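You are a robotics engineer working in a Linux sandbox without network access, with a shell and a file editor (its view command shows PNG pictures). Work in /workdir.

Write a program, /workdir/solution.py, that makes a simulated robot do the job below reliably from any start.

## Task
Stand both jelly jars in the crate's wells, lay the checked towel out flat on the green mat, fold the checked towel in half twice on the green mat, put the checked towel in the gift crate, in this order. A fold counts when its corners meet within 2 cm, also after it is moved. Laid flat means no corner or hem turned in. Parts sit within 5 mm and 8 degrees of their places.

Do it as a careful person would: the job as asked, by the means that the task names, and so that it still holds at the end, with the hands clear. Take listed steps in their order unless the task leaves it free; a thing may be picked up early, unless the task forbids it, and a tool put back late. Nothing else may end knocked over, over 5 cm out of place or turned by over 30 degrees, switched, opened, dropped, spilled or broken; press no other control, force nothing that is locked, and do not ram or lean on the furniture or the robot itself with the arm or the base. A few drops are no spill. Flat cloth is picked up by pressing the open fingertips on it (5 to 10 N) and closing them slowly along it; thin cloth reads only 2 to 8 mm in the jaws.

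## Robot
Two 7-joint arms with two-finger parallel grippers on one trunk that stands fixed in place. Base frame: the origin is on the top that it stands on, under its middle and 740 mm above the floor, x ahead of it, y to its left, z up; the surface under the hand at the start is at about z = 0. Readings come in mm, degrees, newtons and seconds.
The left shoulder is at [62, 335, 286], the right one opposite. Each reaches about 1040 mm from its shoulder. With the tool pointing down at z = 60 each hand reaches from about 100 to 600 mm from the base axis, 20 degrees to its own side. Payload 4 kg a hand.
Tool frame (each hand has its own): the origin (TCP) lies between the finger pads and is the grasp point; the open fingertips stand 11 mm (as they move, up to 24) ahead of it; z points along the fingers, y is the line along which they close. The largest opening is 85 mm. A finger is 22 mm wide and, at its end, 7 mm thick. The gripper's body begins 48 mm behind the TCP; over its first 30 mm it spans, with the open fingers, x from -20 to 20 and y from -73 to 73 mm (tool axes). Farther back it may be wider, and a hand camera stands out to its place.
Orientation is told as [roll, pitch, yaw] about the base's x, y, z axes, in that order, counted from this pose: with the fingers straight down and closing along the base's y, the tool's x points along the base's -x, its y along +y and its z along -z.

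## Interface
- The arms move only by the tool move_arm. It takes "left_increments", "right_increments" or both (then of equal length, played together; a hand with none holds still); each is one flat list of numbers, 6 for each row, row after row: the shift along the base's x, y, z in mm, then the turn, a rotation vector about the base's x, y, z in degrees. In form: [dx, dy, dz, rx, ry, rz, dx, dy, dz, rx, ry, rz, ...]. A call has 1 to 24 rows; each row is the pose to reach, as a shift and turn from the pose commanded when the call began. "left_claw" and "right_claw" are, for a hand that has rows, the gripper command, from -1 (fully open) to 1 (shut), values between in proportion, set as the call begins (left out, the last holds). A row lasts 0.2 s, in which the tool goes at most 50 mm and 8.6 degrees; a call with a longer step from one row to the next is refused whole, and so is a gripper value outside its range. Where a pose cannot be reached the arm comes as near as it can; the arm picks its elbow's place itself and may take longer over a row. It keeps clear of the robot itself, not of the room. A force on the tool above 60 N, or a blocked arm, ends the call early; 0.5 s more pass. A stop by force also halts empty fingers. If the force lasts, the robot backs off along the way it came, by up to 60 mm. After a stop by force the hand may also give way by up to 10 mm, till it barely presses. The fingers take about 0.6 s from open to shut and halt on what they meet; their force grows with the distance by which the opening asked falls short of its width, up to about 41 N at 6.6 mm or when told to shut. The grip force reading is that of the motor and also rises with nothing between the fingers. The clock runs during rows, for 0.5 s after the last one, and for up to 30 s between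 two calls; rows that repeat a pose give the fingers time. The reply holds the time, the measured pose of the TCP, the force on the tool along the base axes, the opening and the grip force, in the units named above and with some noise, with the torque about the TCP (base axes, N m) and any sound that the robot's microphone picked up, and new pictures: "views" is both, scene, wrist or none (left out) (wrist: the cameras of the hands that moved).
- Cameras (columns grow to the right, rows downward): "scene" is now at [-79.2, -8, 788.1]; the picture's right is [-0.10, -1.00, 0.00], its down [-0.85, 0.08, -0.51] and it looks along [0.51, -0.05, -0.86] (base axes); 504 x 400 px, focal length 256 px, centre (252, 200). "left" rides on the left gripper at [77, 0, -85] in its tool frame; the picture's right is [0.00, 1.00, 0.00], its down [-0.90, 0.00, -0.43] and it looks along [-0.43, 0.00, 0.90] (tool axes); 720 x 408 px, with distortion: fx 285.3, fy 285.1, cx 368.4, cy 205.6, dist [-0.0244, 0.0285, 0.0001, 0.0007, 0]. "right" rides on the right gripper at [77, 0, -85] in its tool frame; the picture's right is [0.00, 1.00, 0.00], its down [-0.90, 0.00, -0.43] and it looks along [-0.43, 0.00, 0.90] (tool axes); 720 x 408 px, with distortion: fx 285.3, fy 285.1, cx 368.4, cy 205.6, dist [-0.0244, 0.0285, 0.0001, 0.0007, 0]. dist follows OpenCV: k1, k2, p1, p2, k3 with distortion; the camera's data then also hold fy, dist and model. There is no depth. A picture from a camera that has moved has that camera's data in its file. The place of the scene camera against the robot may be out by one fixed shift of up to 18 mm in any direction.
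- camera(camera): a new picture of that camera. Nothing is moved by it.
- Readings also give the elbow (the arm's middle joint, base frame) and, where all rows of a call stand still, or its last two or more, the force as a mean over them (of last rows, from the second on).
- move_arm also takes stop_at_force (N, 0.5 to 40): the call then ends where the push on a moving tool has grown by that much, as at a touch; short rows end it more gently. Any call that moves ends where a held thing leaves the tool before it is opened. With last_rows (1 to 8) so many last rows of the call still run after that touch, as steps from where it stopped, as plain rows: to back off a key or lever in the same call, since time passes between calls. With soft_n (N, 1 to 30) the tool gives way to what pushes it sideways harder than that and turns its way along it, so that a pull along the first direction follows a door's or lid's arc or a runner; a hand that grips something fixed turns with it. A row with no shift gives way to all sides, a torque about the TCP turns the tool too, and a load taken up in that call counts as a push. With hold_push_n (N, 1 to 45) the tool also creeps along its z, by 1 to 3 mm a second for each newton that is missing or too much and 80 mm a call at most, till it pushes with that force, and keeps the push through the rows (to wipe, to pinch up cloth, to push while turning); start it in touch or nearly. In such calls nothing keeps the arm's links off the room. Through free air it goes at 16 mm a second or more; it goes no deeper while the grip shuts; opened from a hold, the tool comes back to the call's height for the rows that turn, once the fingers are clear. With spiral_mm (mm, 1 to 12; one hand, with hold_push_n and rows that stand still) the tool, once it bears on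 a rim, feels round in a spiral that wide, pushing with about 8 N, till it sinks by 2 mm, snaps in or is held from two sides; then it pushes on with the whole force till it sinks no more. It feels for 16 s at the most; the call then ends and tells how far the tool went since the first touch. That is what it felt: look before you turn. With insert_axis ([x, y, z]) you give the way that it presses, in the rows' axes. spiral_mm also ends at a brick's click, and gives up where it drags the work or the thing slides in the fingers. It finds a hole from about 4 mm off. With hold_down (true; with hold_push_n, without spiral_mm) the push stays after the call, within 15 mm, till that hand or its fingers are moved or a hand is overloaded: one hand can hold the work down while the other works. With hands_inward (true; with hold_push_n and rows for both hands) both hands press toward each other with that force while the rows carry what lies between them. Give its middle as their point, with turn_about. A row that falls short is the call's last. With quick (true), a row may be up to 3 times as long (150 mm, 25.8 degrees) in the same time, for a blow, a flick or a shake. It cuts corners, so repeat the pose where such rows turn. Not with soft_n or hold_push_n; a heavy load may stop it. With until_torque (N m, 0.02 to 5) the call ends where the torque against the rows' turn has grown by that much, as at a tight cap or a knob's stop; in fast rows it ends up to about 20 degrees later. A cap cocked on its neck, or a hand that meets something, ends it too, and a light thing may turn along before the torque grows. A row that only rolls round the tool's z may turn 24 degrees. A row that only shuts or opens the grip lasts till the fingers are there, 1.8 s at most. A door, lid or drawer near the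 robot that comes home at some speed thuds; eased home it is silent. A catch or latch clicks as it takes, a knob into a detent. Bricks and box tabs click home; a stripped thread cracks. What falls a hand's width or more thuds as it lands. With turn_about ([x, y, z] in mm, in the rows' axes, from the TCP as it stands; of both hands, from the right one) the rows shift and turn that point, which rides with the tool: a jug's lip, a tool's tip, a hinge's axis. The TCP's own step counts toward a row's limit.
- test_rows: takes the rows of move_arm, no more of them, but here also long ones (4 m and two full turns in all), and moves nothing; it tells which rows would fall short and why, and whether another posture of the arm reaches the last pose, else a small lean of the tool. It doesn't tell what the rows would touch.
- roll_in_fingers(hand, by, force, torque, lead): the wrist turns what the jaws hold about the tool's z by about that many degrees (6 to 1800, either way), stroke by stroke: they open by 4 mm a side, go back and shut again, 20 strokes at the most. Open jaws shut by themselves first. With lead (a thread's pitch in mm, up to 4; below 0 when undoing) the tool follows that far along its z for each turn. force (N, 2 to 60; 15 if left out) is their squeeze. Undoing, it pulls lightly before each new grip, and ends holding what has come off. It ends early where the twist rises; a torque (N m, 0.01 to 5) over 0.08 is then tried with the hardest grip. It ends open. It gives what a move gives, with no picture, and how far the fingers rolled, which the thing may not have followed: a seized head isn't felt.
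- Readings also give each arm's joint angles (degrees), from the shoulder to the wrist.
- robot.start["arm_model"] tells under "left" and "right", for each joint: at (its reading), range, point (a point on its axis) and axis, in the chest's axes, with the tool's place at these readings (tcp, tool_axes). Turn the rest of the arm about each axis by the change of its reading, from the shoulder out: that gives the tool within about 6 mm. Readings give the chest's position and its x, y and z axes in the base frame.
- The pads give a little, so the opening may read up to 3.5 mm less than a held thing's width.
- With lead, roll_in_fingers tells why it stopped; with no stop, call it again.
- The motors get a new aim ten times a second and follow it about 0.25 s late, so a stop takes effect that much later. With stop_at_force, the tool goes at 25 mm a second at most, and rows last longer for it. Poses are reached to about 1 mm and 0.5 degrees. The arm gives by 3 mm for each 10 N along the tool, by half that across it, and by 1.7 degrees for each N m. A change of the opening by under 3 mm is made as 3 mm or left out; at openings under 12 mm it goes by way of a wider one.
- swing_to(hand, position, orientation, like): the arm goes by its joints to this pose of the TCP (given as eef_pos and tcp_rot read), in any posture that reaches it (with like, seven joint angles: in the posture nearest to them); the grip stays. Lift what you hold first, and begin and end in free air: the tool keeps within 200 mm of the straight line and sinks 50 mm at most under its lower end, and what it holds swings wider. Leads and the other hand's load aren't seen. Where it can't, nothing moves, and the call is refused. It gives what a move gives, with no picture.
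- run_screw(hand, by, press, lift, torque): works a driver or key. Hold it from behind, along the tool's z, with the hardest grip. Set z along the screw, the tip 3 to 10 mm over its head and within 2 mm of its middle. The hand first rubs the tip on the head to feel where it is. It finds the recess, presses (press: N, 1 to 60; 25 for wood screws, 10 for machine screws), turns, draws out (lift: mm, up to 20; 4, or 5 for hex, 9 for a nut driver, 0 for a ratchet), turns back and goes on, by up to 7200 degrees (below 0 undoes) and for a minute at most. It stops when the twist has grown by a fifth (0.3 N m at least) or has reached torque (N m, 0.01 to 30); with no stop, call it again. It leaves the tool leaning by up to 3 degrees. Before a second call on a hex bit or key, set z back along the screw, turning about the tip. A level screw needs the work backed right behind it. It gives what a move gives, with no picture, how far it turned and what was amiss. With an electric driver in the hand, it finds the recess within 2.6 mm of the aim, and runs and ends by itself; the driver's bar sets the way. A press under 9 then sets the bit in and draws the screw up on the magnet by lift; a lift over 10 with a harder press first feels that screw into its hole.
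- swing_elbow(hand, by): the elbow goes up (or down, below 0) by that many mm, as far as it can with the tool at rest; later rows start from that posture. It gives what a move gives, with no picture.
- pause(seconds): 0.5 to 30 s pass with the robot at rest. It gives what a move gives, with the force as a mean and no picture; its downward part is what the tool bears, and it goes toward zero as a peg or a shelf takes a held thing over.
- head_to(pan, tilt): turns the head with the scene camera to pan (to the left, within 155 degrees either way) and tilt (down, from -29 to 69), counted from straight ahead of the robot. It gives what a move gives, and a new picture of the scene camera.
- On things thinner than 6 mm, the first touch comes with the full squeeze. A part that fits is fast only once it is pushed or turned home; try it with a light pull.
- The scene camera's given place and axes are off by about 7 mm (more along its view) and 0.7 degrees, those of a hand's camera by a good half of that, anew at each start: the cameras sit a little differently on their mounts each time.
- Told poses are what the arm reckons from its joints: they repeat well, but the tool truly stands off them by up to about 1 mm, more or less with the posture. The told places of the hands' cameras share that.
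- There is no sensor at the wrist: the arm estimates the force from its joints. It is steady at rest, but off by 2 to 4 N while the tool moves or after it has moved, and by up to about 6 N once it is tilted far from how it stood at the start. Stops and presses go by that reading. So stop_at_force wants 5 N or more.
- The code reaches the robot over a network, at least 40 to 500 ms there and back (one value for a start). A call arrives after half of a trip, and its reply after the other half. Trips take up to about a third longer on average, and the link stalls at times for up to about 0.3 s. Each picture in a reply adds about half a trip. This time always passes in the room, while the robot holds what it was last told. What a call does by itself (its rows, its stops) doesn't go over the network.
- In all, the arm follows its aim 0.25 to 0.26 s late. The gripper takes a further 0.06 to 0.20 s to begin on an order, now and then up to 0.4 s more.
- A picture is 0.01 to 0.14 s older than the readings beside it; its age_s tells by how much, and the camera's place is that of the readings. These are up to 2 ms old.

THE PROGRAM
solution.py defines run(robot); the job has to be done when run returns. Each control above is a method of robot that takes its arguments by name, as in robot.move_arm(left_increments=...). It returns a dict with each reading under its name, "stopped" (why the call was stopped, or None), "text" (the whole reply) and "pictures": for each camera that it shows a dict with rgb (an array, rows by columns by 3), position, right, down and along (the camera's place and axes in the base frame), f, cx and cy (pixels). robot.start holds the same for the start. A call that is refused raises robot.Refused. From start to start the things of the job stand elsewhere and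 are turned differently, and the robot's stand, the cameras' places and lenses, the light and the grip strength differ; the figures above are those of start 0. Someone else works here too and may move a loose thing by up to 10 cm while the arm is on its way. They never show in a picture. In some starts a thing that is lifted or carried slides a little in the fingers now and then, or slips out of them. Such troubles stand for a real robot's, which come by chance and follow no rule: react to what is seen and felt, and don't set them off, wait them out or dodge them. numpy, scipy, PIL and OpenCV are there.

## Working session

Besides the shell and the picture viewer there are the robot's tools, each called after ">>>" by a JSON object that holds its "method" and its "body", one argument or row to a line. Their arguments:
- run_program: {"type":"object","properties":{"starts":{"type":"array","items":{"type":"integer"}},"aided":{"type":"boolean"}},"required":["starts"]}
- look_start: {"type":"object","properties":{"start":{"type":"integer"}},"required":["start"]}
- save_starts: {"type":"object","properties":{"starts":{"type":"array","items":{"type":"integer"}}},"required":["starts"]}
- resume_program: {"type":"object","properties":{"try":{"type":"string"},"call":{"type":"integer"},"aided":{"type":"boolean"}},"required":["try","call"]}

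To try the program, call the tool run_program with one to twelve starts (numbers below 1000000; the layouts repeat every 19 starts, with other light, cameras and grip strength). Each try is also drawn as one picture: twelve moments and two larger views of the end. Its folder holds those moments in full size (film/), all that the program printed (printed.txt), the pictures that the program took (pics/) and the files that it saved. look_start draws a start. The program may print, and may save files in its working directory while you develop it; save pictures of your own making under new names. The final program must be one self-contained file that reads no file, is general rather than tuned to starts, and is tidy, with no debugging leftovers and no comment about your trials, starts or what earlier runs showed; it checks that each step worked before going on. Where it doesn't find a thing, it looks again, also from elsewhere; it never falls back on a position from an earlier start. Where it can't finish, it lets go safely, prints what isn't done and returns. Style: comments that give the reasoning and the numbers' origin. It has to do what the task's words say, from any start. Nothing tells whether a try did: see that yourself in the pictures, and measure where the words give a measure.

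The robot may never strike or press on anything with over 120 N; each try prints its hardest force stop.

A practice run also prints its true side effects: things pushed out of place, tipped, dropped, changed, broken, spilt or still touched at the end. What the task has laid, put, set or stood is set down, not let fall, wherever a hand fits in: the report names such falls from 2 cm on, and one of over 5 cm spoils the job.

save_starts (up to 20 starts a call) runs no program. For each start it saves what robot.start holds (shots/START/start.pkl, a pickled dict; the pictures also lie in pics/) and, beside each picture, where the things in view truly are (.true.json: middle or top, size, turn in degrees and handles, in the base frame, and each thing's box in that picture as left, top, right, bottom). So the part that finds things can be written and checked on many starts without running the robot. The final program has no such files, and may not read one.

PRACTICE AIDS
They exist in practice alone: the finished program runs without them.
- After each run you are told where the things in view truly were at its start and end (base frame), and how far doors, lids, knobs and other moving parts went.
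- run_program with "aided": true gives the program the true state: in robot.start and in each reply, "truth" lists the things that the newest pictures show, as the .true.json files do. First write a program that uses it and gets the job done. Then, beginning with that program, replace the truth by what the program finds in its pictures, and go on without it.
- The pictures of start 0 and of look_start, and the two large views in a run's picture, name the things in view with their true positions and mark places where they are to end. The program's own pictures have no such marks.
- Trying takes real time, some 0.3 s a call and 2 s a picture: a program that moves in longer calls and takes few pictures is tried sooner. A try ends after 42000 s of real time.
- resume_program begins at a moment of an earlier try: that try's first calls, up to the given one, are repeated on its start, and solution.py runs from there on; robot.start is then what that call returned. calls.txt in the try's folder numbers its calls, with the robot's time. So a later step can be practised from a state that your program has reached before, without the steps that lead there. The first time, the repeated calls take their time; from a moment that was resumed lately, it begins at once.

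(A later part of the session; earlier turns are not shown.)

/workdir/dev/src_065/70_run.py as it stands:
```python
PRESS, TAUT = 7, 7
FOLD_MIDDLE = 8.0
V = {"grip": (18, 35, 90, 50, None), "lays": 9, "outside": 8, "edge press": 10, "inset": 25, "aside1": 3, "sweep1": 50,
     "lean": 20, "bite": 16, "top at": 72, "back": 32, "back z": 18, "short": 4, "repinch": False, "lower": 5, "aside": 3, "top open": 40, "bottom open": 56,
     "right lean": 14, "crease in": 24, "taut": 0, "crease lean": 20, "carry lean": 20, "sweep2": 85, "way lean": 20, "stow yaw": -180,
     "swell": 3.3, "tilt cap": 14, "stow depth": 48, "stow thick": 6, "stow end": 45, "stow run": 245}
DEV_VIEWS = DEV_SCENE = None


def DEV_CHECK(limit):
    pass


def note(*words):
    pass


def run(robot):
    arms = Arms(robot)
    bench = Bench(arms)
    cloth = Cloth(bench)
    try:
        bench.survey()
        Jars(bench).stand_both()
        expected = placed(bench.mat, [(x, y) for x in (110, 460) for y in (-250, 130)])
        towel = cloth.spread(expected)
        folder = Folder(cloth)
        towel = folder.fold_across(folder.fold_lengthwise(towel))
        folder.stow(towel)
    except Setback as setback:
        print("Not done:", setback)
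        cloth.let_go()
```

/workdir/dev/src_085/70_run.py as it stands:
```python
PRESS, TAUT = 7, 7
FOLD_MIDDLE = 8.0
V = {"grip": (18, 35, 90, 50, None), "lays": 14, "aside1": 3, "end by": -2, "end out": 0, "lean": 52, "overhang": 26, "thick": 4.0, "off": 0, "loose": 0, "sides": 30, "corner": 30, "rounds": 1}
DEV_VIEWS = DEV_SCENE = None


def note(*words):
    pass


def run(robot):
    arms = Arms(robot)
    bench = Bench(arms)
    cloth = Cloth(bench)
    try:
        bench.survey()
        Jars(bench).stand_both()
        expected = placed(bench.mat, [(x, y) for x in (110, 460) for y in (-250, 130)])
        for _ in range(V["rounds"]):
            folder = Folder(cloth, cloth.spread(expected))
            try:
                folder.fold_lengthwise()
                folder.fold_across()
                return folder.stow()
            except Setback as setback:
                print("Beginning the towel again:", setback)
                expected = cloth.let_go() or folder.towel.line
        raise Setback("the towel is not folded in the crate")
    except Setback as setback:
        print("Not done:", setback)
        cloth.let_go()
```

View /workdir/view/m.png

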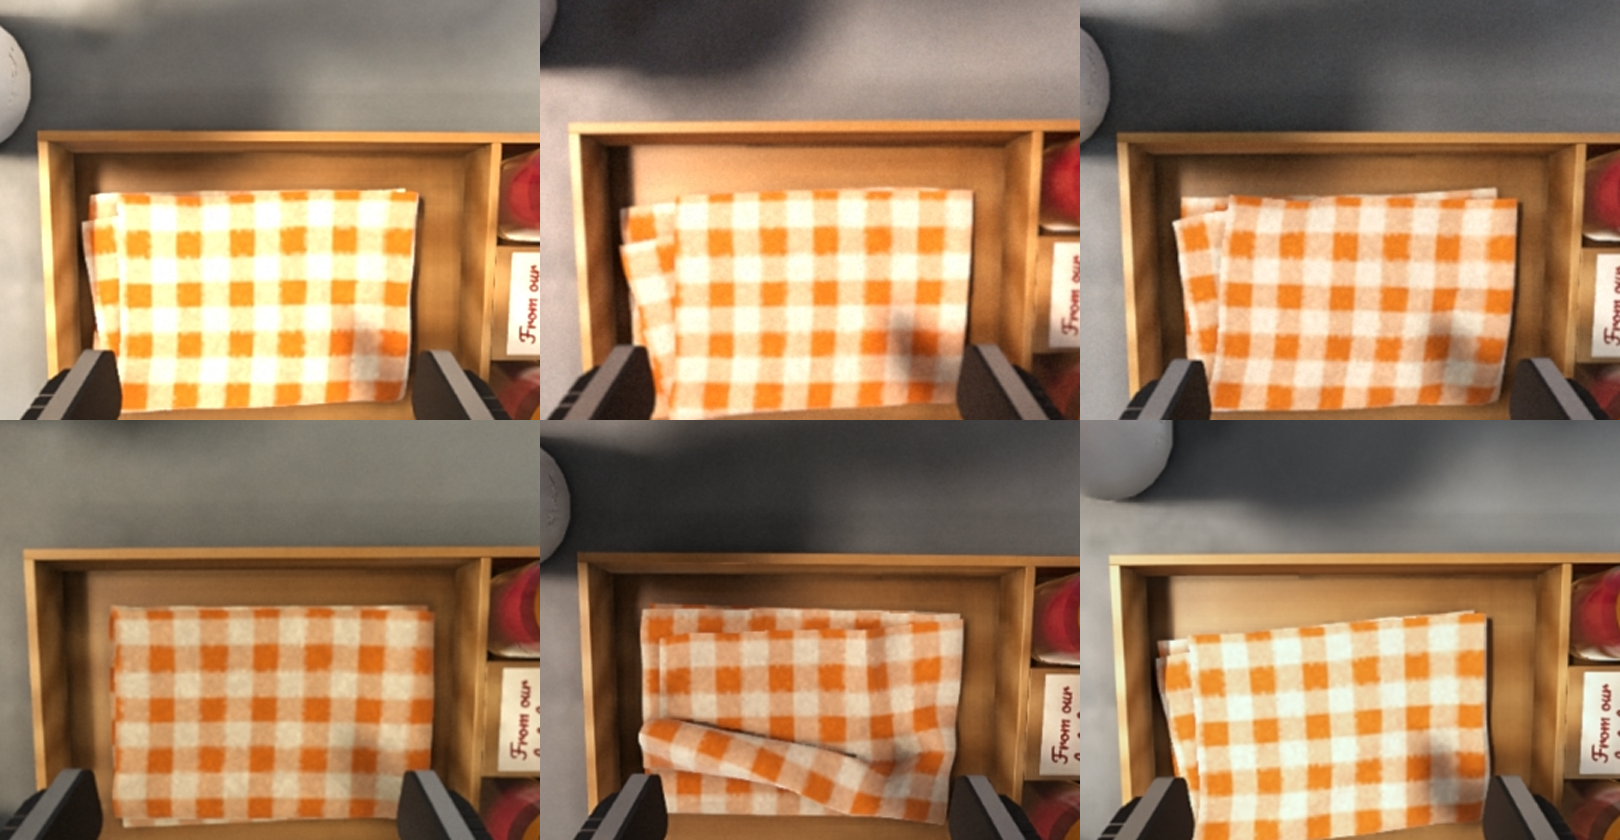

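```bash
cd /workdir && wc -l src/*.py && cat src/65_fold.py src/70_run.py
```

```text
   55 src/00_head.py
  248 src/10_view.py
    2 src/15_kinds.py
  271 src/20_towel.py
  200 src/30_arms.py
  155 src/40_bench.py
  140 src/50_jars.py
  365 src/60_cloth.py
  251 src/65_fold.py
   31 src/70_run.py
 1718 total
# ---------------------------------------------------------------- folding and stowing

def carried(poses, middle, turn, z):
    """The hands' poses, moved to a new middle and turned as one rigid pair."""
    start, pivot = middle_of(poses), np.r_[0, 0, turn]
    return {hand: hand_pose(middle + placed(pivot, pose[:2] - start), z, pose[3] + turn, placed(pivot, pose[4:]))
            for hand, pose in poses.items()}


def middle_of(poses):
    return np.mean([pose[:2] for pose in poses.values()], 0)


def joined(*stations):
    """Paths through stations, each of which gives a pose or a path for each hand."""
    return {hand: [pose for station in stations for pose in np.reshape(station[hand], (-1, 6))]
            for hand in stations[0]}


def level_pair(points, z, yaws):
    poses = {hand: level_pose(hand, point, z, yaws[hand]) for hand, point in points.items()}
    if any(pose is None for pose in poses.values()):
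        raise Setback("the towel is out of reach")
    return poses


def laying_down(ends, way, drop):
    """Stations that lay cloth, hanging by `drop`, down along `way`. As it lands the hands go
    on almost level by 50 mm, which turns the ends of both layers back and leaves no tuck."""
    legs = ((drop + 50, drop + 8), (drop + 27, drop - 22), (drop - 15, drop - 47), (22, 20), (0, 0))
    return [{hand: shifted(pose, -back * way, pose[2] + up) for hand, pose in ends.items()} for back, up in legs]


def jaw_pose(xy, z, yaw, lean, opening):
    """The pose of a hand, leaning along the line in which it closes, that has its lower
    fingertip at this place. The fingers swing on links, so they shorten as they open."""
    cos, sin = heading(np.linalg.norm(lean))
    shorter = 12 * (opening / OPEN) ** 2.6
    return hand_pose(xy - (shorter * sin + opening / 2 * cos) * unit(lean),
                     z - shorter * cos + opening / 2 * sin, yaw, lean)


def scoop_pose(xy, z, inward, opening):
    """The right hand, leaning out over the table's edge, with its lower fingertip at this place."""
    return jaw_pose(xy, z, bearing(inward) - 270, -SCOOP_LEAN * inward, opening)


def scooping(rim, along):
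    return [scoop_pose(rim - out * along, z, along, SCOOP_OPENING) for out, z in SCOOP]


class Folder:
    """Folds the flat towel to a strip, then to a square, and lays that in the crate."""

    def __init__(self, cloth, towel):
        self.cloth, self.bench, self.arms = cloth, cloth.bench, cloth.arms
        self.towel = towel
        self.strip = np.array([STRIP[0] - 15, self.bench.edge - OVERHANG + TOWEL_LONG / 2])
        self.first_stripes = [towel.first_stripes(corner) for corner in range(4)]
        self.corners = []

    def check_reach(self, poses, *stations):
        if not self.arms.can_follow(joined(self.arms.over(poses), *stations)):
            raise Setback("the arms cannot follow the fold")

    def follow(self, stations, step):
        self.arms.move(joined(*stations), step=step, views=DEV_VIEWS)
        if not self.cloth.holds(stations[0]):
            raise Setback("the towel slipped from the fingers")

    def release(self, way):
        """Open, with room on the side to which the held cloth falls back, and rise."""
        arms = self.arms
        arms.move({hand: [shifted(arms.pose(hand), 8 * way)] for hand in HANDS}, dict.fromkeys(HANDS, 36), rest=1)
        arms.move({hand: [shifted(arms.pose(hand), z=TRAVEL)] for hand in HANDS}, step=25, views=DEV_VIEWS)

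    def check_fold(self, middle, size, z, on_top, limit):
        """Look at the fold. All corners gather at its far left, where the outline shows the
        outermost and the checks show the one on top; those now covered were seen before."""
        frame = middle + (np.array(size) / 2 + 28) * [(-1, -1), (-1, 1), (1, -1), (1, 1)]
        towel = self.towel = self.bench.look_at_towel(placed(self.bench.mat, frame), z)
        note("towel", towel)
        self.corners += [towel.quad()[FAR_LEFT], towel.top_corner(FAR_LEFT, self.first_stripes[on_top])]
        apart = dist(np.array(self.corners)[:, None], self.corners).max()
        note("apart", apart)
        if max(self.cloth.misfit(towel, size)) > 13 or apart > limit:
            raise Setback("the fold is not even")

    def fold_lengthwise(self):
        """Lifted by the middles of its short hems, the towel hangs with its halves
        face to face, and it is laid down so with the crease towards the robot."""
        arms, mat, towel = self.arms, self.bench.mat, self.towel
        self.feel_edge()
        near_right, far_right, far_left, near_left = towel.quad()
        points = {"left": towel.halfway(far_left, near_left, 25), "right": towel.halfway(near_right, far_right, 25)}
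        points = {hand: point + V["aside1"] * heading(mat[2]) for hand, point in points.items()}
        across = bearing(points["left"] - points["right"])
        poses = level_pair(points, 0, {"left": across, "right": across - 360})
        half = dist(*points.values()) / 2
        drop, back = TOWEL_SHORT / 2 - 25, -heading(mat[2])
        ends, drawn = (level_pair({hand: placed(mat, middle + (19 - TOWEL_SHORT / 4, SIDE[hand] * half)) for hand in HANDS},
                                  14, {"left": mat[2] + 90, "right": mat[2] - 270}) for middle in (STRIP, self.strip))
        start, *down = laying_down(ends, back, drop)
        up = [{hand: shifted(pose, z=start[hand][2]) for hand, pose in poses.items()}, start]
        self.check_reach(poses, *up, *down, drawn)
        arms.move(arms.over({hand: shifted(pose, z=60) for hand, pose in poses.items()}), dict.fromkeys(HANDS, 51))
        arms.move({hand: [touching(pose, 6)] for hand, pose in poses.items()}, step=35)
        arms.press(HANDS, PRESS + 1)
        arms.move(dict.fromkeys(HANDS, []), dict.fromkeys(HANDS, 0), rest=4, hold_push_n=PRESS + 1)
        self.follow([{hand: shifted(arms.pose(hand), z=28) for hand in HANDS}], 15)
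        self.follow(up, 30)
        self.follow(down, 24)
        arms.move(dict.fromkeys(HANDS, []), rest=3)
        self.follow([drawn], 10)
        self.release(back)
        self.check_fold(self.strip, (TOWEL_SHORT / 2 - 3, TOWEL_LONG - OVERHANG + 3), 6.0, FAR_LEFT, 11)

    def feel_edge(self):
        """Touch the table's side with the fingertip that is later to rise close by it."""
        arms, bench = self.arms, self.bench
        inward = heading(bench.mat[2] + 90)
        rim = placed(bench.mat, (self.strip[0], bench.edge))
        above, outside, touch, inside = (scoop_pose(rim - out * inward, z, inward, SCOOP_OPENING)
                                         for out, z in ((25, 20), (10, -7), (0, -7), (-12, -7)))
        arms.move(arms.over({"right": above}), {"right": SCOOP_OPENING})
        arms.move({"right": [outside]}, step=15)
        if arms.move({"right": [inside]}, step=2, stop_at_force=6):
            raise Setback("the table's edge is not where it was seen")
        arms.move({"right": []}, rest=1)
        note("felt edge", bench.edge, (arms.pose("right") - touch)[:2] @ inward)
        bench.edge += (arms.pose("right") - touch)[:2] @ inward
        arms.move({"right": [outside, above]})
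        self.strip[1] = bench.edge - OVERHANG + TOWEL_LONG / 2

    def rim_beyond(self, point, along):
        """Where a line across the mat meets the table's edge."""
        mat = self.bench.mat
        return crossing((point, along), (placed(mat, (0, self.bench.edge)), heading(mat[2])))

    def scoop(self, rim, along):
        """Bring one finger up under the cloth that stands out over the table's edge, and shut the other on it."""
        arms = self.arms
        way = scooping(rim, along)
        arms.move(arms.over({"right": way[0]}), {"right": SCOOP_OPENING})
        arms.move({"right": way[1:3]}, step=12, rest=1, views=DEV_VIEWS)
        arms.move({"right": way[3:]}, step=6, rest=1, views=DEV_VIEWS)
        out, z = SCOOP[-1]
        # The fingers act sooner than the arm, so only small steps keep the lower one in its place.
        for opening in np.linspace(SCOOP_OPENING, 0, 6)[1:]:
            arms.move({"right": [scoop_pose(rim - out * along, z, along, opening)]}, {"right": opening},
                      rest=1 + 2 * (opening == 0), views=DEV_VIEWS if opening == 0 else None)
        note("scooped", arms.width("right"))

    def overhang(self, rim, along):
        """The drooping end of the strip does not show its length, but the checks on the table do."""
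        back = left_of(along)
        _, depths = self.towel.stripes(rim - 56 * back, np.array([along, back]))
        return (self.first_stripes[NEAR_RIGHT][0] - depths[0] - 8) % PERIOD + 8

    def fold_across(self):
        """The right hand takes the overhanging end by its faces and turns that half over like a page."""
        arms = self.arms
        near_right, far_right, far_left, near_left = self.towel.quad()
        end = (far_left + near_left) / 2
        along = unit(end - (near_right + far_right) / 2)
        rim = self.rim_beyond(end, along)
        overhang = self.overhang(rim, along)
        note("overhang", overhang, TOWEL_LONG - dist(rim, end), "rim", rim, "end", end)
        scoop = scooping(rim, along)
        start, bite = rim - SCOOP[-1][0] * along, overhang - SCOOP[-1][0]
        end = end - (bite + V["end by"]) * along - V["end out"] * left_of(along)
        middle, half, yaw = (start + end) / 2, (end - start) / 2, scoop[0][3]
        page = [hand_pose(middle + part * half, 15 + up * np.linalg.norm(half), yaw, lean * along)
                for part, up, lean in PAGE_TURN]
        arms.move(arms.over({"left": self.bench.aside()}))
        self.check_reach({"right": scoop[0]}, {"right": scoop + page})
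        self.scoop(rim, along)
        self.follow([{"right": page[:4]}], 25)
        self.follow([{"right": page[4:]}], 20)
        last = page[-1]
        arms.move({"right": [jaw_pose(last[:2], last[2], yaw, last[4:], 24)]}, {"right": 24}, rest=2)
        away = jaw_pose(last[:2] + (bite + 12) * along, last[2], yaw, last[4:], 24)
        arms.move({"right": [away]}, step=10, views=DEV_VIEWS)
        arms.move({"right": [shifted(away, z=TRAVEL)]})
        self.check_fold(self.strip + (0, TOWEL_LONG / 4), (TOWEL_SHORT / 2, TOWEL_LONG / 2), 10.0, NEAR_RIGHT, V["square"])

    def nip(self, pose, inward):
        """Shut the fingers round the square's last crease. A pinch from above takes the top layer
        alone; a finger that comes along the mat from outside pushes up all four. The inner
        finger stays where it is, and the hand tilts to keep the outer one lower by the cloth's 4 mm."""
        arms = self.arms

        def astride(opening, z):
            tilt = min(np.degrees(4 / (opening + 7)), 8)
            return hand_pose(pose[:2] - opening / 2 * inward, z, pose[3], pose[4:] - tilt * inward)

        wide = NIP + 6
        arms.move(arms.over({"right": astride(wide, 70)}), {"right": wide})
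        arms.move({"right": [touching(astride(wide, 0), 8)]}, step=35)
        arms.press(["right"], PRESS - 1)
        for opening, rest in ((wide / 2, 1), (0, 3)):
            arms.move({"right": [astride(opening, arms.pose("right")[2])]}, {"right": opening},
                      rest=rest, hold_push_n=PRESS - 1, views=DEV_VIEWS if opening == 0 else None)
        note("nipped", arms.width("right"))

    def stow(self):
        """The square is lifted by its last crease, in which all layers lie nested, and laid along the bay."""
        bench, arms, square = self.bench, self.arms, self.towel
        bench.look_at_crate()
        bench.park()
        arms.move(arms.over({"left": bench.aside()}))
        near, far, _, _ = square.quad()
        inward, along = left_of(unit(far - near)), heading(bench.mat[2] + 90)
        apex = square.inside_edge((near + far) / 2, inward, 0)
        pose = level_pair({"right": apex + NIP * inward}, 0, {"right": bearing(inward) - 270})["right"]
        rim, ahead = self.rim_beyond(apex, along), heading(bench.crate[2])
        down = [hand_pose(placed(bench.crate, (x, 0)), z, bench.crate[2] - 90, lean * ahead) for x, z, lean in INTO_BAY]
        if V["stow"] == 0:
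            end = hand_pose(rim - 4 * along, 12, bearing(along) - 270)
            up = [hand_pose(rim + on * along, z, end[3], lean * along) for on, z, lean in PEEL]
            self.check_reach({"right": pose}, {"right": [end, *scooping(rim, along), *up, *down]})
            self.nip(pose, inward)
            self.follow([{"right": [shifted(arms.pose("right"), z=12), end]}], 16)
            arms.move({"right": [shifted(end, -14 * along)]}, {"right": 36}, rest=2, views=DEV_VIEWS)
            self.scoop(rim, along)
        else:
            up = [shifted(pose, on * inward, z) for on, z in ((60, 120), (150, 177), (160, 295))]
            self.check_reach({"right": pose}, {"right": [*up, *down]})
            self.nip(pose, inward)
            self.follow([{"right": [shifted(arms.pose("right"), z=27)]}], 15)
        self.follow([{"right": up}], 20)
        self.follow([{"right": down[:3]}], 22)
        self.follow([{"right": down[3:7]}], 16)
        self.follow([{"right": down[7:]}], 12)
        arms.move({"right": [shifted(arms.pose("right"), 8 * ahead)]}, {"right": 30}, rest=2)
        arms.move({"right": [shifted(arms.pose("right"), z=TRAVEL)]}, step=25, views=DEV_VIEWS)
        bench.look({"right": camera_pose(placed(bench.crate, BAY_MIDDLE + (0, 40)), 300, -90, 20)})
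        bench.look({"right": camera_pose(placed(bench.crate, BAY_MIDDLE + (40, 0)), 300, 0, 20)})
        bench.park()


STRIP = np.array([110.0, -37])
NIP = 29.0
OVERHANG = 26.0
SCOOP_OPENING, SCOOP_LEAN = 66.0, 52.0
SCOOP = ((46, 10), (40, -26), (2.5, -36), (2.5, 4))
PAGE_TURN = ((-0.93, 0.24, -42), (-0.58, 0.63, -24), (0, 0.78, 0), (0.45, 0.68, 16), (0.72, 0.5, 26),
             (0.92, 0.24, 34), (0.98, 0.09, 38), (1, 0, 38))
PEEL = ((4, 40, -42), (50, 125, -20), (130, 195, 0), (160, 280, 0))
INTO_BAY = ((-150, 280, 20), (-205, 255, 25), (-205, 214, 25), (-130, 200, 28), (-75, 165, 30), (-40, 115, 30),
            (-10, 70, 30), (34, 50, 30), (45, 22, 15))
PRESS, TAUT = 7, 7
FOLD_MIDDLE = 8.0
V = {"grip": (18, 35, 90, 50, None), "lays": 30, "aside1": 3, "end by": 5, "end out": 6, "stow": 0, "square": 15, "rounds": 4}
DEV_VIEWS = DEV_SCENE = None


def note(*words):
    pass


def run(robot):
    arms = Arms(robot)
    bench = Bench(arms)
    cloth = Cloth(bench)
    try:
        bench.survey()
        Jars(bench).stand_both()
        expected = placed(bench.mat, [(x, y) for x in (110, 460) for y in (-250, 130)])
        for _ in range(V["rounds"]):
            folder = Folder(cloth, cloth.spread(expected))
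            try:
                folder.fold_lengthwise()
                folder.fold_across()
                return folder.stow()
            except Setback as setback:
                print("Beginning the towel again:", setback)
                expected = cloth.let_go() or folder.towel.line
        raise Setback("the towel is not folded in the crate")
    except Setback as setback:
        print("Not done:", setback)
        cloth.let_go()
```

```bash
cd /workdir && cat src/00_head.py src/10_view.py src/15_kinds.py
```

```text
"""Stand two jars in the crate's wells, spread the towel on the mat, fold it twice
and lay it in the crate. Lengths are in mm, angles in degrees, all in the base frame."""

import itertools

import cv2
import numpy as np
from scipy import ndimage
from scipy.optimize import least_squares
from scipy.spatial.transform import Rotation


class Box:
    """A kind of rectangular thing: its size, and the mix in which it stands out
    from the grey table by at least twice `contrast`."""

    def __init__(self, size, height, mix, contrast):
        self.size, self.height, self.mix, self.contrast = np.array(size), height, mix, contrast


WORK_AREA = ((0, -750), (800, 600))
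FINGER_SHADOWS = [np.array([
    (232, 242), (278, 242), (278, 305), (232, 400), (505, 400), (452, 305), (452, 242), (498, 242),
    (545, 305), (600, 322), (720, 385), (720, 408), (0, 408), (0, 385), (130, 322), (185, 305)])]
LABEL_RADIUS, LID_RADIUS = 21.0, 25.5

PERIOD = 36.0

HEM_PHASE = 13.7
TOWEL_LONG, TOWEL_SHORT = 436.0, 297.0
STRIPE_DEPTHS = np.array([TOWEL_LONG, TOWEL_SHORT]) / 2 % PERIOD + PERIOD / 4

NEAR_RIGHT, FAR_RIGHT, FAR_LEFT, NEAR_LEFT = range(4)

HANDS = ("left", "right")
SIDE = {"left": 1, "right": -1}
FINGERS_DOWN = np.diag([-1.0, 1, -1])
FINGER = 23.0
WRIST = 310.0
CAMERA = np.array([77.0, 0, -85])
CAMERA_TILT = 25.5
NEAREST, FARTHEST = 272.0, 700.0
OPEN = 85.0
TRAVEL = 140.0

JAR_RADIUS, JAR_HEIGHT, JAR_GRASP = 28.0, 82.0, 41.0
JAR_SLIDE = 30.0
CRATE_FLOOR = 5.0
WELLS = np.array([(136.5, -67), (136.5, 67)])
BAY_MIDDLE, BAY_SIZE = np.array([-34.0, 0]), np.array([267.0, 196])


class Setback(Exception):
    """A step did not come off; the message says what was seen or felt."""

# ---------------------------------------------------------------- pictures

def unit(v):
    v = np.asarray(v, float)
    return v / (np.linalg.norm(v, axis=-1, keepdims=True) + 1e-12)


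def heading(degrees):
    return np.array([np.cos(np.radians(degrees)), np.sin(np.radians(degrees))])


def bearing(v):
    return np.degrees(np.arctan2(v[1], v[0]))


def left_of(v):
    return np.asarray(v)[..., ::-1] * [-1, 1]


def dist(a, b):
    return np.linalg.norm(np.subtract(a, b), axis=-1)


def at_height(xy, z):
    xy = np.asarray(xy, float)
    return np.concatenate([xy, np.broadcast_to(z, xy.shape[:-1])[..., None]], -1)


def placed(pose, local):
    """Table points from points in the frame of a thing at pose (x, y, turn)."""
    along = heading(pose[2])
    return pose[:2] + np.asarray(local, float) @ [along, left_of(along)]


def local_to(pose, xy):
    along = heading(pose[2])
    return (np.asarray(xy, float) - pose[:2]) @ np.array([along, left_of(along)]).T


def wrapped(degrees, middle=0):
    return (degrees - middle + 180) % 360 - 180 + middle


def disc(radius):
    return cv2.getStructuringElement(cv2.MORPH_ELLIPSE, (2 * int(radius) + 1,) * 2)


def blur(image, sigma):
    return cv2.GaussianBlur(np.asarray(image, np.float32), (0, 0), sigma)


class View:
    """A picture and its camera. Colours are compared as logarithms of channel
    ratios, which shadows and exposure leave alone."""

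    def __init__(self, picture, camera, mount=np.zeros(6)):
        self.camera = camera
        self.told_place = np.array(picture["position"], float)
        self.told_axes = np.array([picture[k] for k in ("right", "down", "along")], float)
        self.focal = np.array([picture["f"], picture.get("fy", picture["f"])])
        self.centre = np.array([picture["cx"], picture["cy"]])
        self.lens = list(picture.get("dist", [0.0] * 5))
        self.rgb = np.asarray(picture["rgb"], np.float32)
        self.clear = np.ones(self.rgb.shape[:2], np.float32)
        if camera != "scene":
            for finger in FINGER_SHADOWS:
                cv2.fillPoly(self.clear, [finger], 0.0)
        self.set_mount(mount)

    def set_mount(self, mount):
        """Correct the told pose by a shift (mm) and turn (degrees) in camera axes."""
        self.place = self.told_place + mount[:3] @ self.told_axes
        self.axes = Rotation.from_rotvec(mount[3:], degrees=True).as_matrix() @ self.told_axes

    def pixels(self, points):
        ray = (points - self.place) @ self.axes.T
        x, y = np.moveaxis(ray[..., :2] / np.maximum(ray[..., 2:], 1.0), -1, 0)
        k1, k2, p1, p2, k3 = self.lens
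        r = np.minimum(x * x + y * y, 4.0)
        radial = 1 + r * (k1 + r * (k2 + r * k3))
        return self.centre + self.focal * np.stack(
            [x * radial + 2 * p1 * x * y + p2 * (r + 2 * x * x),
             y * radial + 2 * p2 * x * y + p1 * (r + 2 * y * y)], -1)

    def sample(self, points):
        """The colours at a 2-D array of base points, and which of them are in sight."""
        uv = self.pixels(points).astype(np.float32)
        rgb = cv2.remap(self.rgb, uv, None, cv2.INTER_LINEAR, borderMode=cv2.BORDER_REPLICATE)
        return rgb, cv2.remap(self.clear, uv, None, cv2.INTER_LINEAR) > 0.99


def log_ratio(rgb, over, under):
    # The offset keeps the grain of dark pixels from looking like colour.
    return np.log((rgb[..., over] + 6) / (rgb[..., under] + 6))


def share(rgb, mix):
    """A mix of the channels relative to the brightness."""
    return rgb @ np.float32(mix) / (rgb.mean(-1) + 6)


class Plan:
    """A view redrawn as seen from straight above on the plane at height z;
    columns run along x and rows along y."""

    def __init__(self, view, low, high, z, step):
        self.low, self.step = np.array(low, float), step
        xs, ys = (np.arange(a, b, step) for a, b in zip(low, high))
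        self.xy = np.stack(np.meshgrid(xs, ys), -1)
        self.rgb, self.seen = view.sample(at_height(self.xy, z))

    def read(self, image, xy):
        index = (np.asarray(xy) - self.low) / self.step
        flat = ndimage.map_coordinates(np.asarray(image, np.float32),
                                       index.reshape(-1, 2).T[::-1], order=1)
        return flat.reshape(index.shape[:-1])

    def inside(self, pose, size):
        return (np.abs(local_to(pose, self.xy)) < np.asarray(size) / 2).all(-1)


# ---------------------------------------------------------------- mat, crate and jars

def find_box(view, kind):
    """The rough pose of the mat or the crate: a patch of its size and colour
    with another colour all round it. None if there is none in the picture."""
    plan = Plan(view, *WORK_AREA, kind.height / 2, 5.0)
    tone = share(plan.rgb, kind.mix)
    vote = np.where(plan.seen, np.clip(tone / kind.contrast - 1, -1, 1), 0)
    reach = np.arange(-70, 71) * plan.step
    grid = np.stack(np.meshgrid(reach, reach), -1)
    best, pose = 0.8, None
    for turn in range(-45, 46, 5):
        out = np.abs(grid @ np.array([heading(turn), left_of(heading(turn))]).T) - kind.size / 2
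        patch, border = out.max(-1) < 0, np.abs(out.max(-1) - 20) < 12
        score = cv2.filter2D(vote, -1, patch / patch.sum() - border / border.sum(),
                             borderType=cv2.BORDER_CONSTANT)
        if score.max() > best:
            best, pose = score.max(), np.r_[plan.xy.reshape(-1, 2)[score.argmax()], turn]
    return pose


def box_outline(kind):
    """Points along a box's upper outer edge in its own frame, and their outward normals."""
    points, normals = [], []
    for normal in np.array([[1.0, 0], [0, 1], [-1, 0], [0, -1]]):
        half = np.abs(left_of(normal)) @ kind.size / 2 - 12
        run = np.arange(-half, half, 8.0)[:, None]
        points += list(normal * kind.size / 2 + run * left_of(normal))
        normals += [normal] * len(run)
    return np.array(points), np.array(normals)


def find_steps(view, mix, points, outward, z, reach, least):
    """How far along `outward` from each point a mix of the channels drops most
    steeply, and whether it drops there by the share `least` of the brightness."""
    offsets = np.arange(-reach - 4, reach + 4.1, 0.5)
    rgb, seen = view.sample(at_height(points[:, None] + offsets[:, None] * outward[:, None], z))
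    level = ndimage.gaussian_filter1d(rgb @ np.float32(mix), 2, axis=1)
    drop = level[:, :-10] - level[:, 10:]
    # The centre of the slope, unlike its peak, stays put in a grainy picture.
    slope = np.maximum(-np.gradient(level, axis=1), 0) ** 2
    slope *= np.abs(np.arange(len(offsets)) - 5 - drop.argmax(1)[:, None]) <= 6
    good = seen.all(1) & (drop.max(1) > least * rgb.mean((1, 2)))
    return slope @ offsets / (slope.sum(1) + 1e-9), good


def fit_boxes(views, boxes, mounts=None):
    """Refine the poses in `boxes` (kind: pose) on their outlines in the views and,
    if `mounts` is given, the hand cameras' mounting errors with them: seen from
    opposite sides, a mounting error shifts an outline in opposite directions.
    Returns for each box how many points fit to a pixel, in the direction that has fewer."""
    kinds, cameras = list(boxes), list(mounts or {})

    def unpack(x):
        for i, kind in enumerate(kinds):
            boxes[kind] = x[3 * i:3 * i + 3].copy()
        for camera, mount in zip(cameras, x[3 * len(kinds):].reshape(-1, 6)):
            mounts[camera] = mount.copy()
        for view in views:
            if view.camera in cameras:
                view.set_mount(mounts[view.camera])

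    def misfits(x):
        unpack(x)
        return [((view.pixels(at_height(placed(boxes[kind], local), z)) - found) * across).sum(-1)
                for view, kind, local, z, found, across in edges]

    def residuals(x):
        # The cameras are told to within about 4 mm and 0.4 degrees.
        prior = x[3 * len(kinds):].reshape(-1, 6) / [3, 3, 5, 0.4, 0.4, 0.4]
        misfit = np.concatenate(misfits(x))
        return np.r_[misfit / (1 + (misfit / slack) ** 2) ** 0.35, prior.ravel()]

    x = np.concatenate([boxes[k] for k in kinds] + [mounts[c] for c in cameras])
    for reach, slack in ((22, 4.0), (8, 1.0), (4, 0.5)):
        edges = []
        for view, kind in itertools.product(views, kinds):
            local, normals = box_outline(kind)
            points = placed(boxes[kind], local)
            outward = placed(boxes[kind], normals) - boxes[kind][:2]
            # Where the camera sees a wall from outside, the outline is that wall's foot.
            z = kind.height * (((view.place[:2] - points) * outward).sum(1) < 0)
            shift, good = find_steps(view, kind.mix, points, outward, z[:, None], reach, kind.contrast)
            found = points + shift[:, None] * outward
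            uv = view.pixels(at_height(found, z))
            across = left_of(unit(view.pixels(at_height(found + left_of(outward), z)) - uv))
            edges.append((view, kind, local[good], z[good], uv[good], across[good]))
        if sum(len(edge[2]) for edge in edges) < 20:
            return dict.fromkeys(kinds, 0)
        x = least_squares(residuals, x, x_scale="jac", max_nfev=15).x
    fitting = {kind: np.zeros(2) for kind in kinds}
    for (_, kind, local, *_), misfit in zip(edges, misfits(x)):
        fitting[kind] += (np.abs(local[np.abs(misfit) < 1]) == kind.size / 2).sum(0)
    return {kind: counts.min() for kind, counts in fitting.items()}


def find_lids(view, low, high, z):
    """The centres of the jar lids at height z: a white label in a gold ring. Glare
    can bleach part of the ring, and there the white ends at the lid's edge instead."""
    plan = Plan(view, low, high, z, 2.0)
    yellow = share(plan.rgb, (0.5, 0.5, -1))
    x, y = np.meshgrid(*[np.arange(-15, 16) * plan.step] * 2)
    radius, sector = np.hypot(x, y), (np.arctan2(y, x) / np.pi * 4) // 1 % 8
    gold = []
    for k in range(8):
        ring = (sector == k) & (radius > LABEL_RADIUS) & (radius < LID_RADIUS)
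        label = (sector == k) & (np.abs(radius - LABEL_RADIUS + 6) < 3)
        gold.append(cv2.filter2D(yellow, -1, ring / ring.sum() - label / label.sum()))
    gold = np.sort(gold, 0)
    score = np.minimum(gold, 0.4).mean(0) * (gold[0] > -0.1)
    score *= cv2.erode(plan.seen.astype(np.uint8), disc(13))
    spokes = heading(np.arange(0, 360, 7.5)).T
    nudges = np.stack(np.meshgrid(*[np.arange(-6, 6.1, 0.25)] * 2), -1).reshape(-1, 1, 2)
    lids = []
    for centre in plan.xy[(score > 0.12) & (score == cv2.dilate(score, disc(15)))]:
        for _ in range(2):
            start = centre + (LABEL_RADIUS + 2) * spokes
            shift, good = find_steps(view, (-0.2, 0, 1), start, spokes, z, 5, 0.1)
            radii = dist(start + shift[:, None] * spokes, centre + nudges)
            off = np.minimum(np.abs(radii - LABEL_RADIUS), np.abs(radii - LID_RADIUS) + 0.2)
            best = (np.minimum(off, 1.5) ** 2 * good).sum(1).argmin()
            centre = centre + nudges[best, 0]
        if (good & (off[best] < 1.2)).mean() > 0.65 and all(dist(centre, c) > 30 for c in lids):
            lids.append(centre)
    return lids


MAT = Box((390.0, 540.0), 2.0, (-0.6, 1, -0.4), 0.1)
CRATE = Box((347.0, 208.0), 40.0, (1, 0, -1), 0.3)
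```

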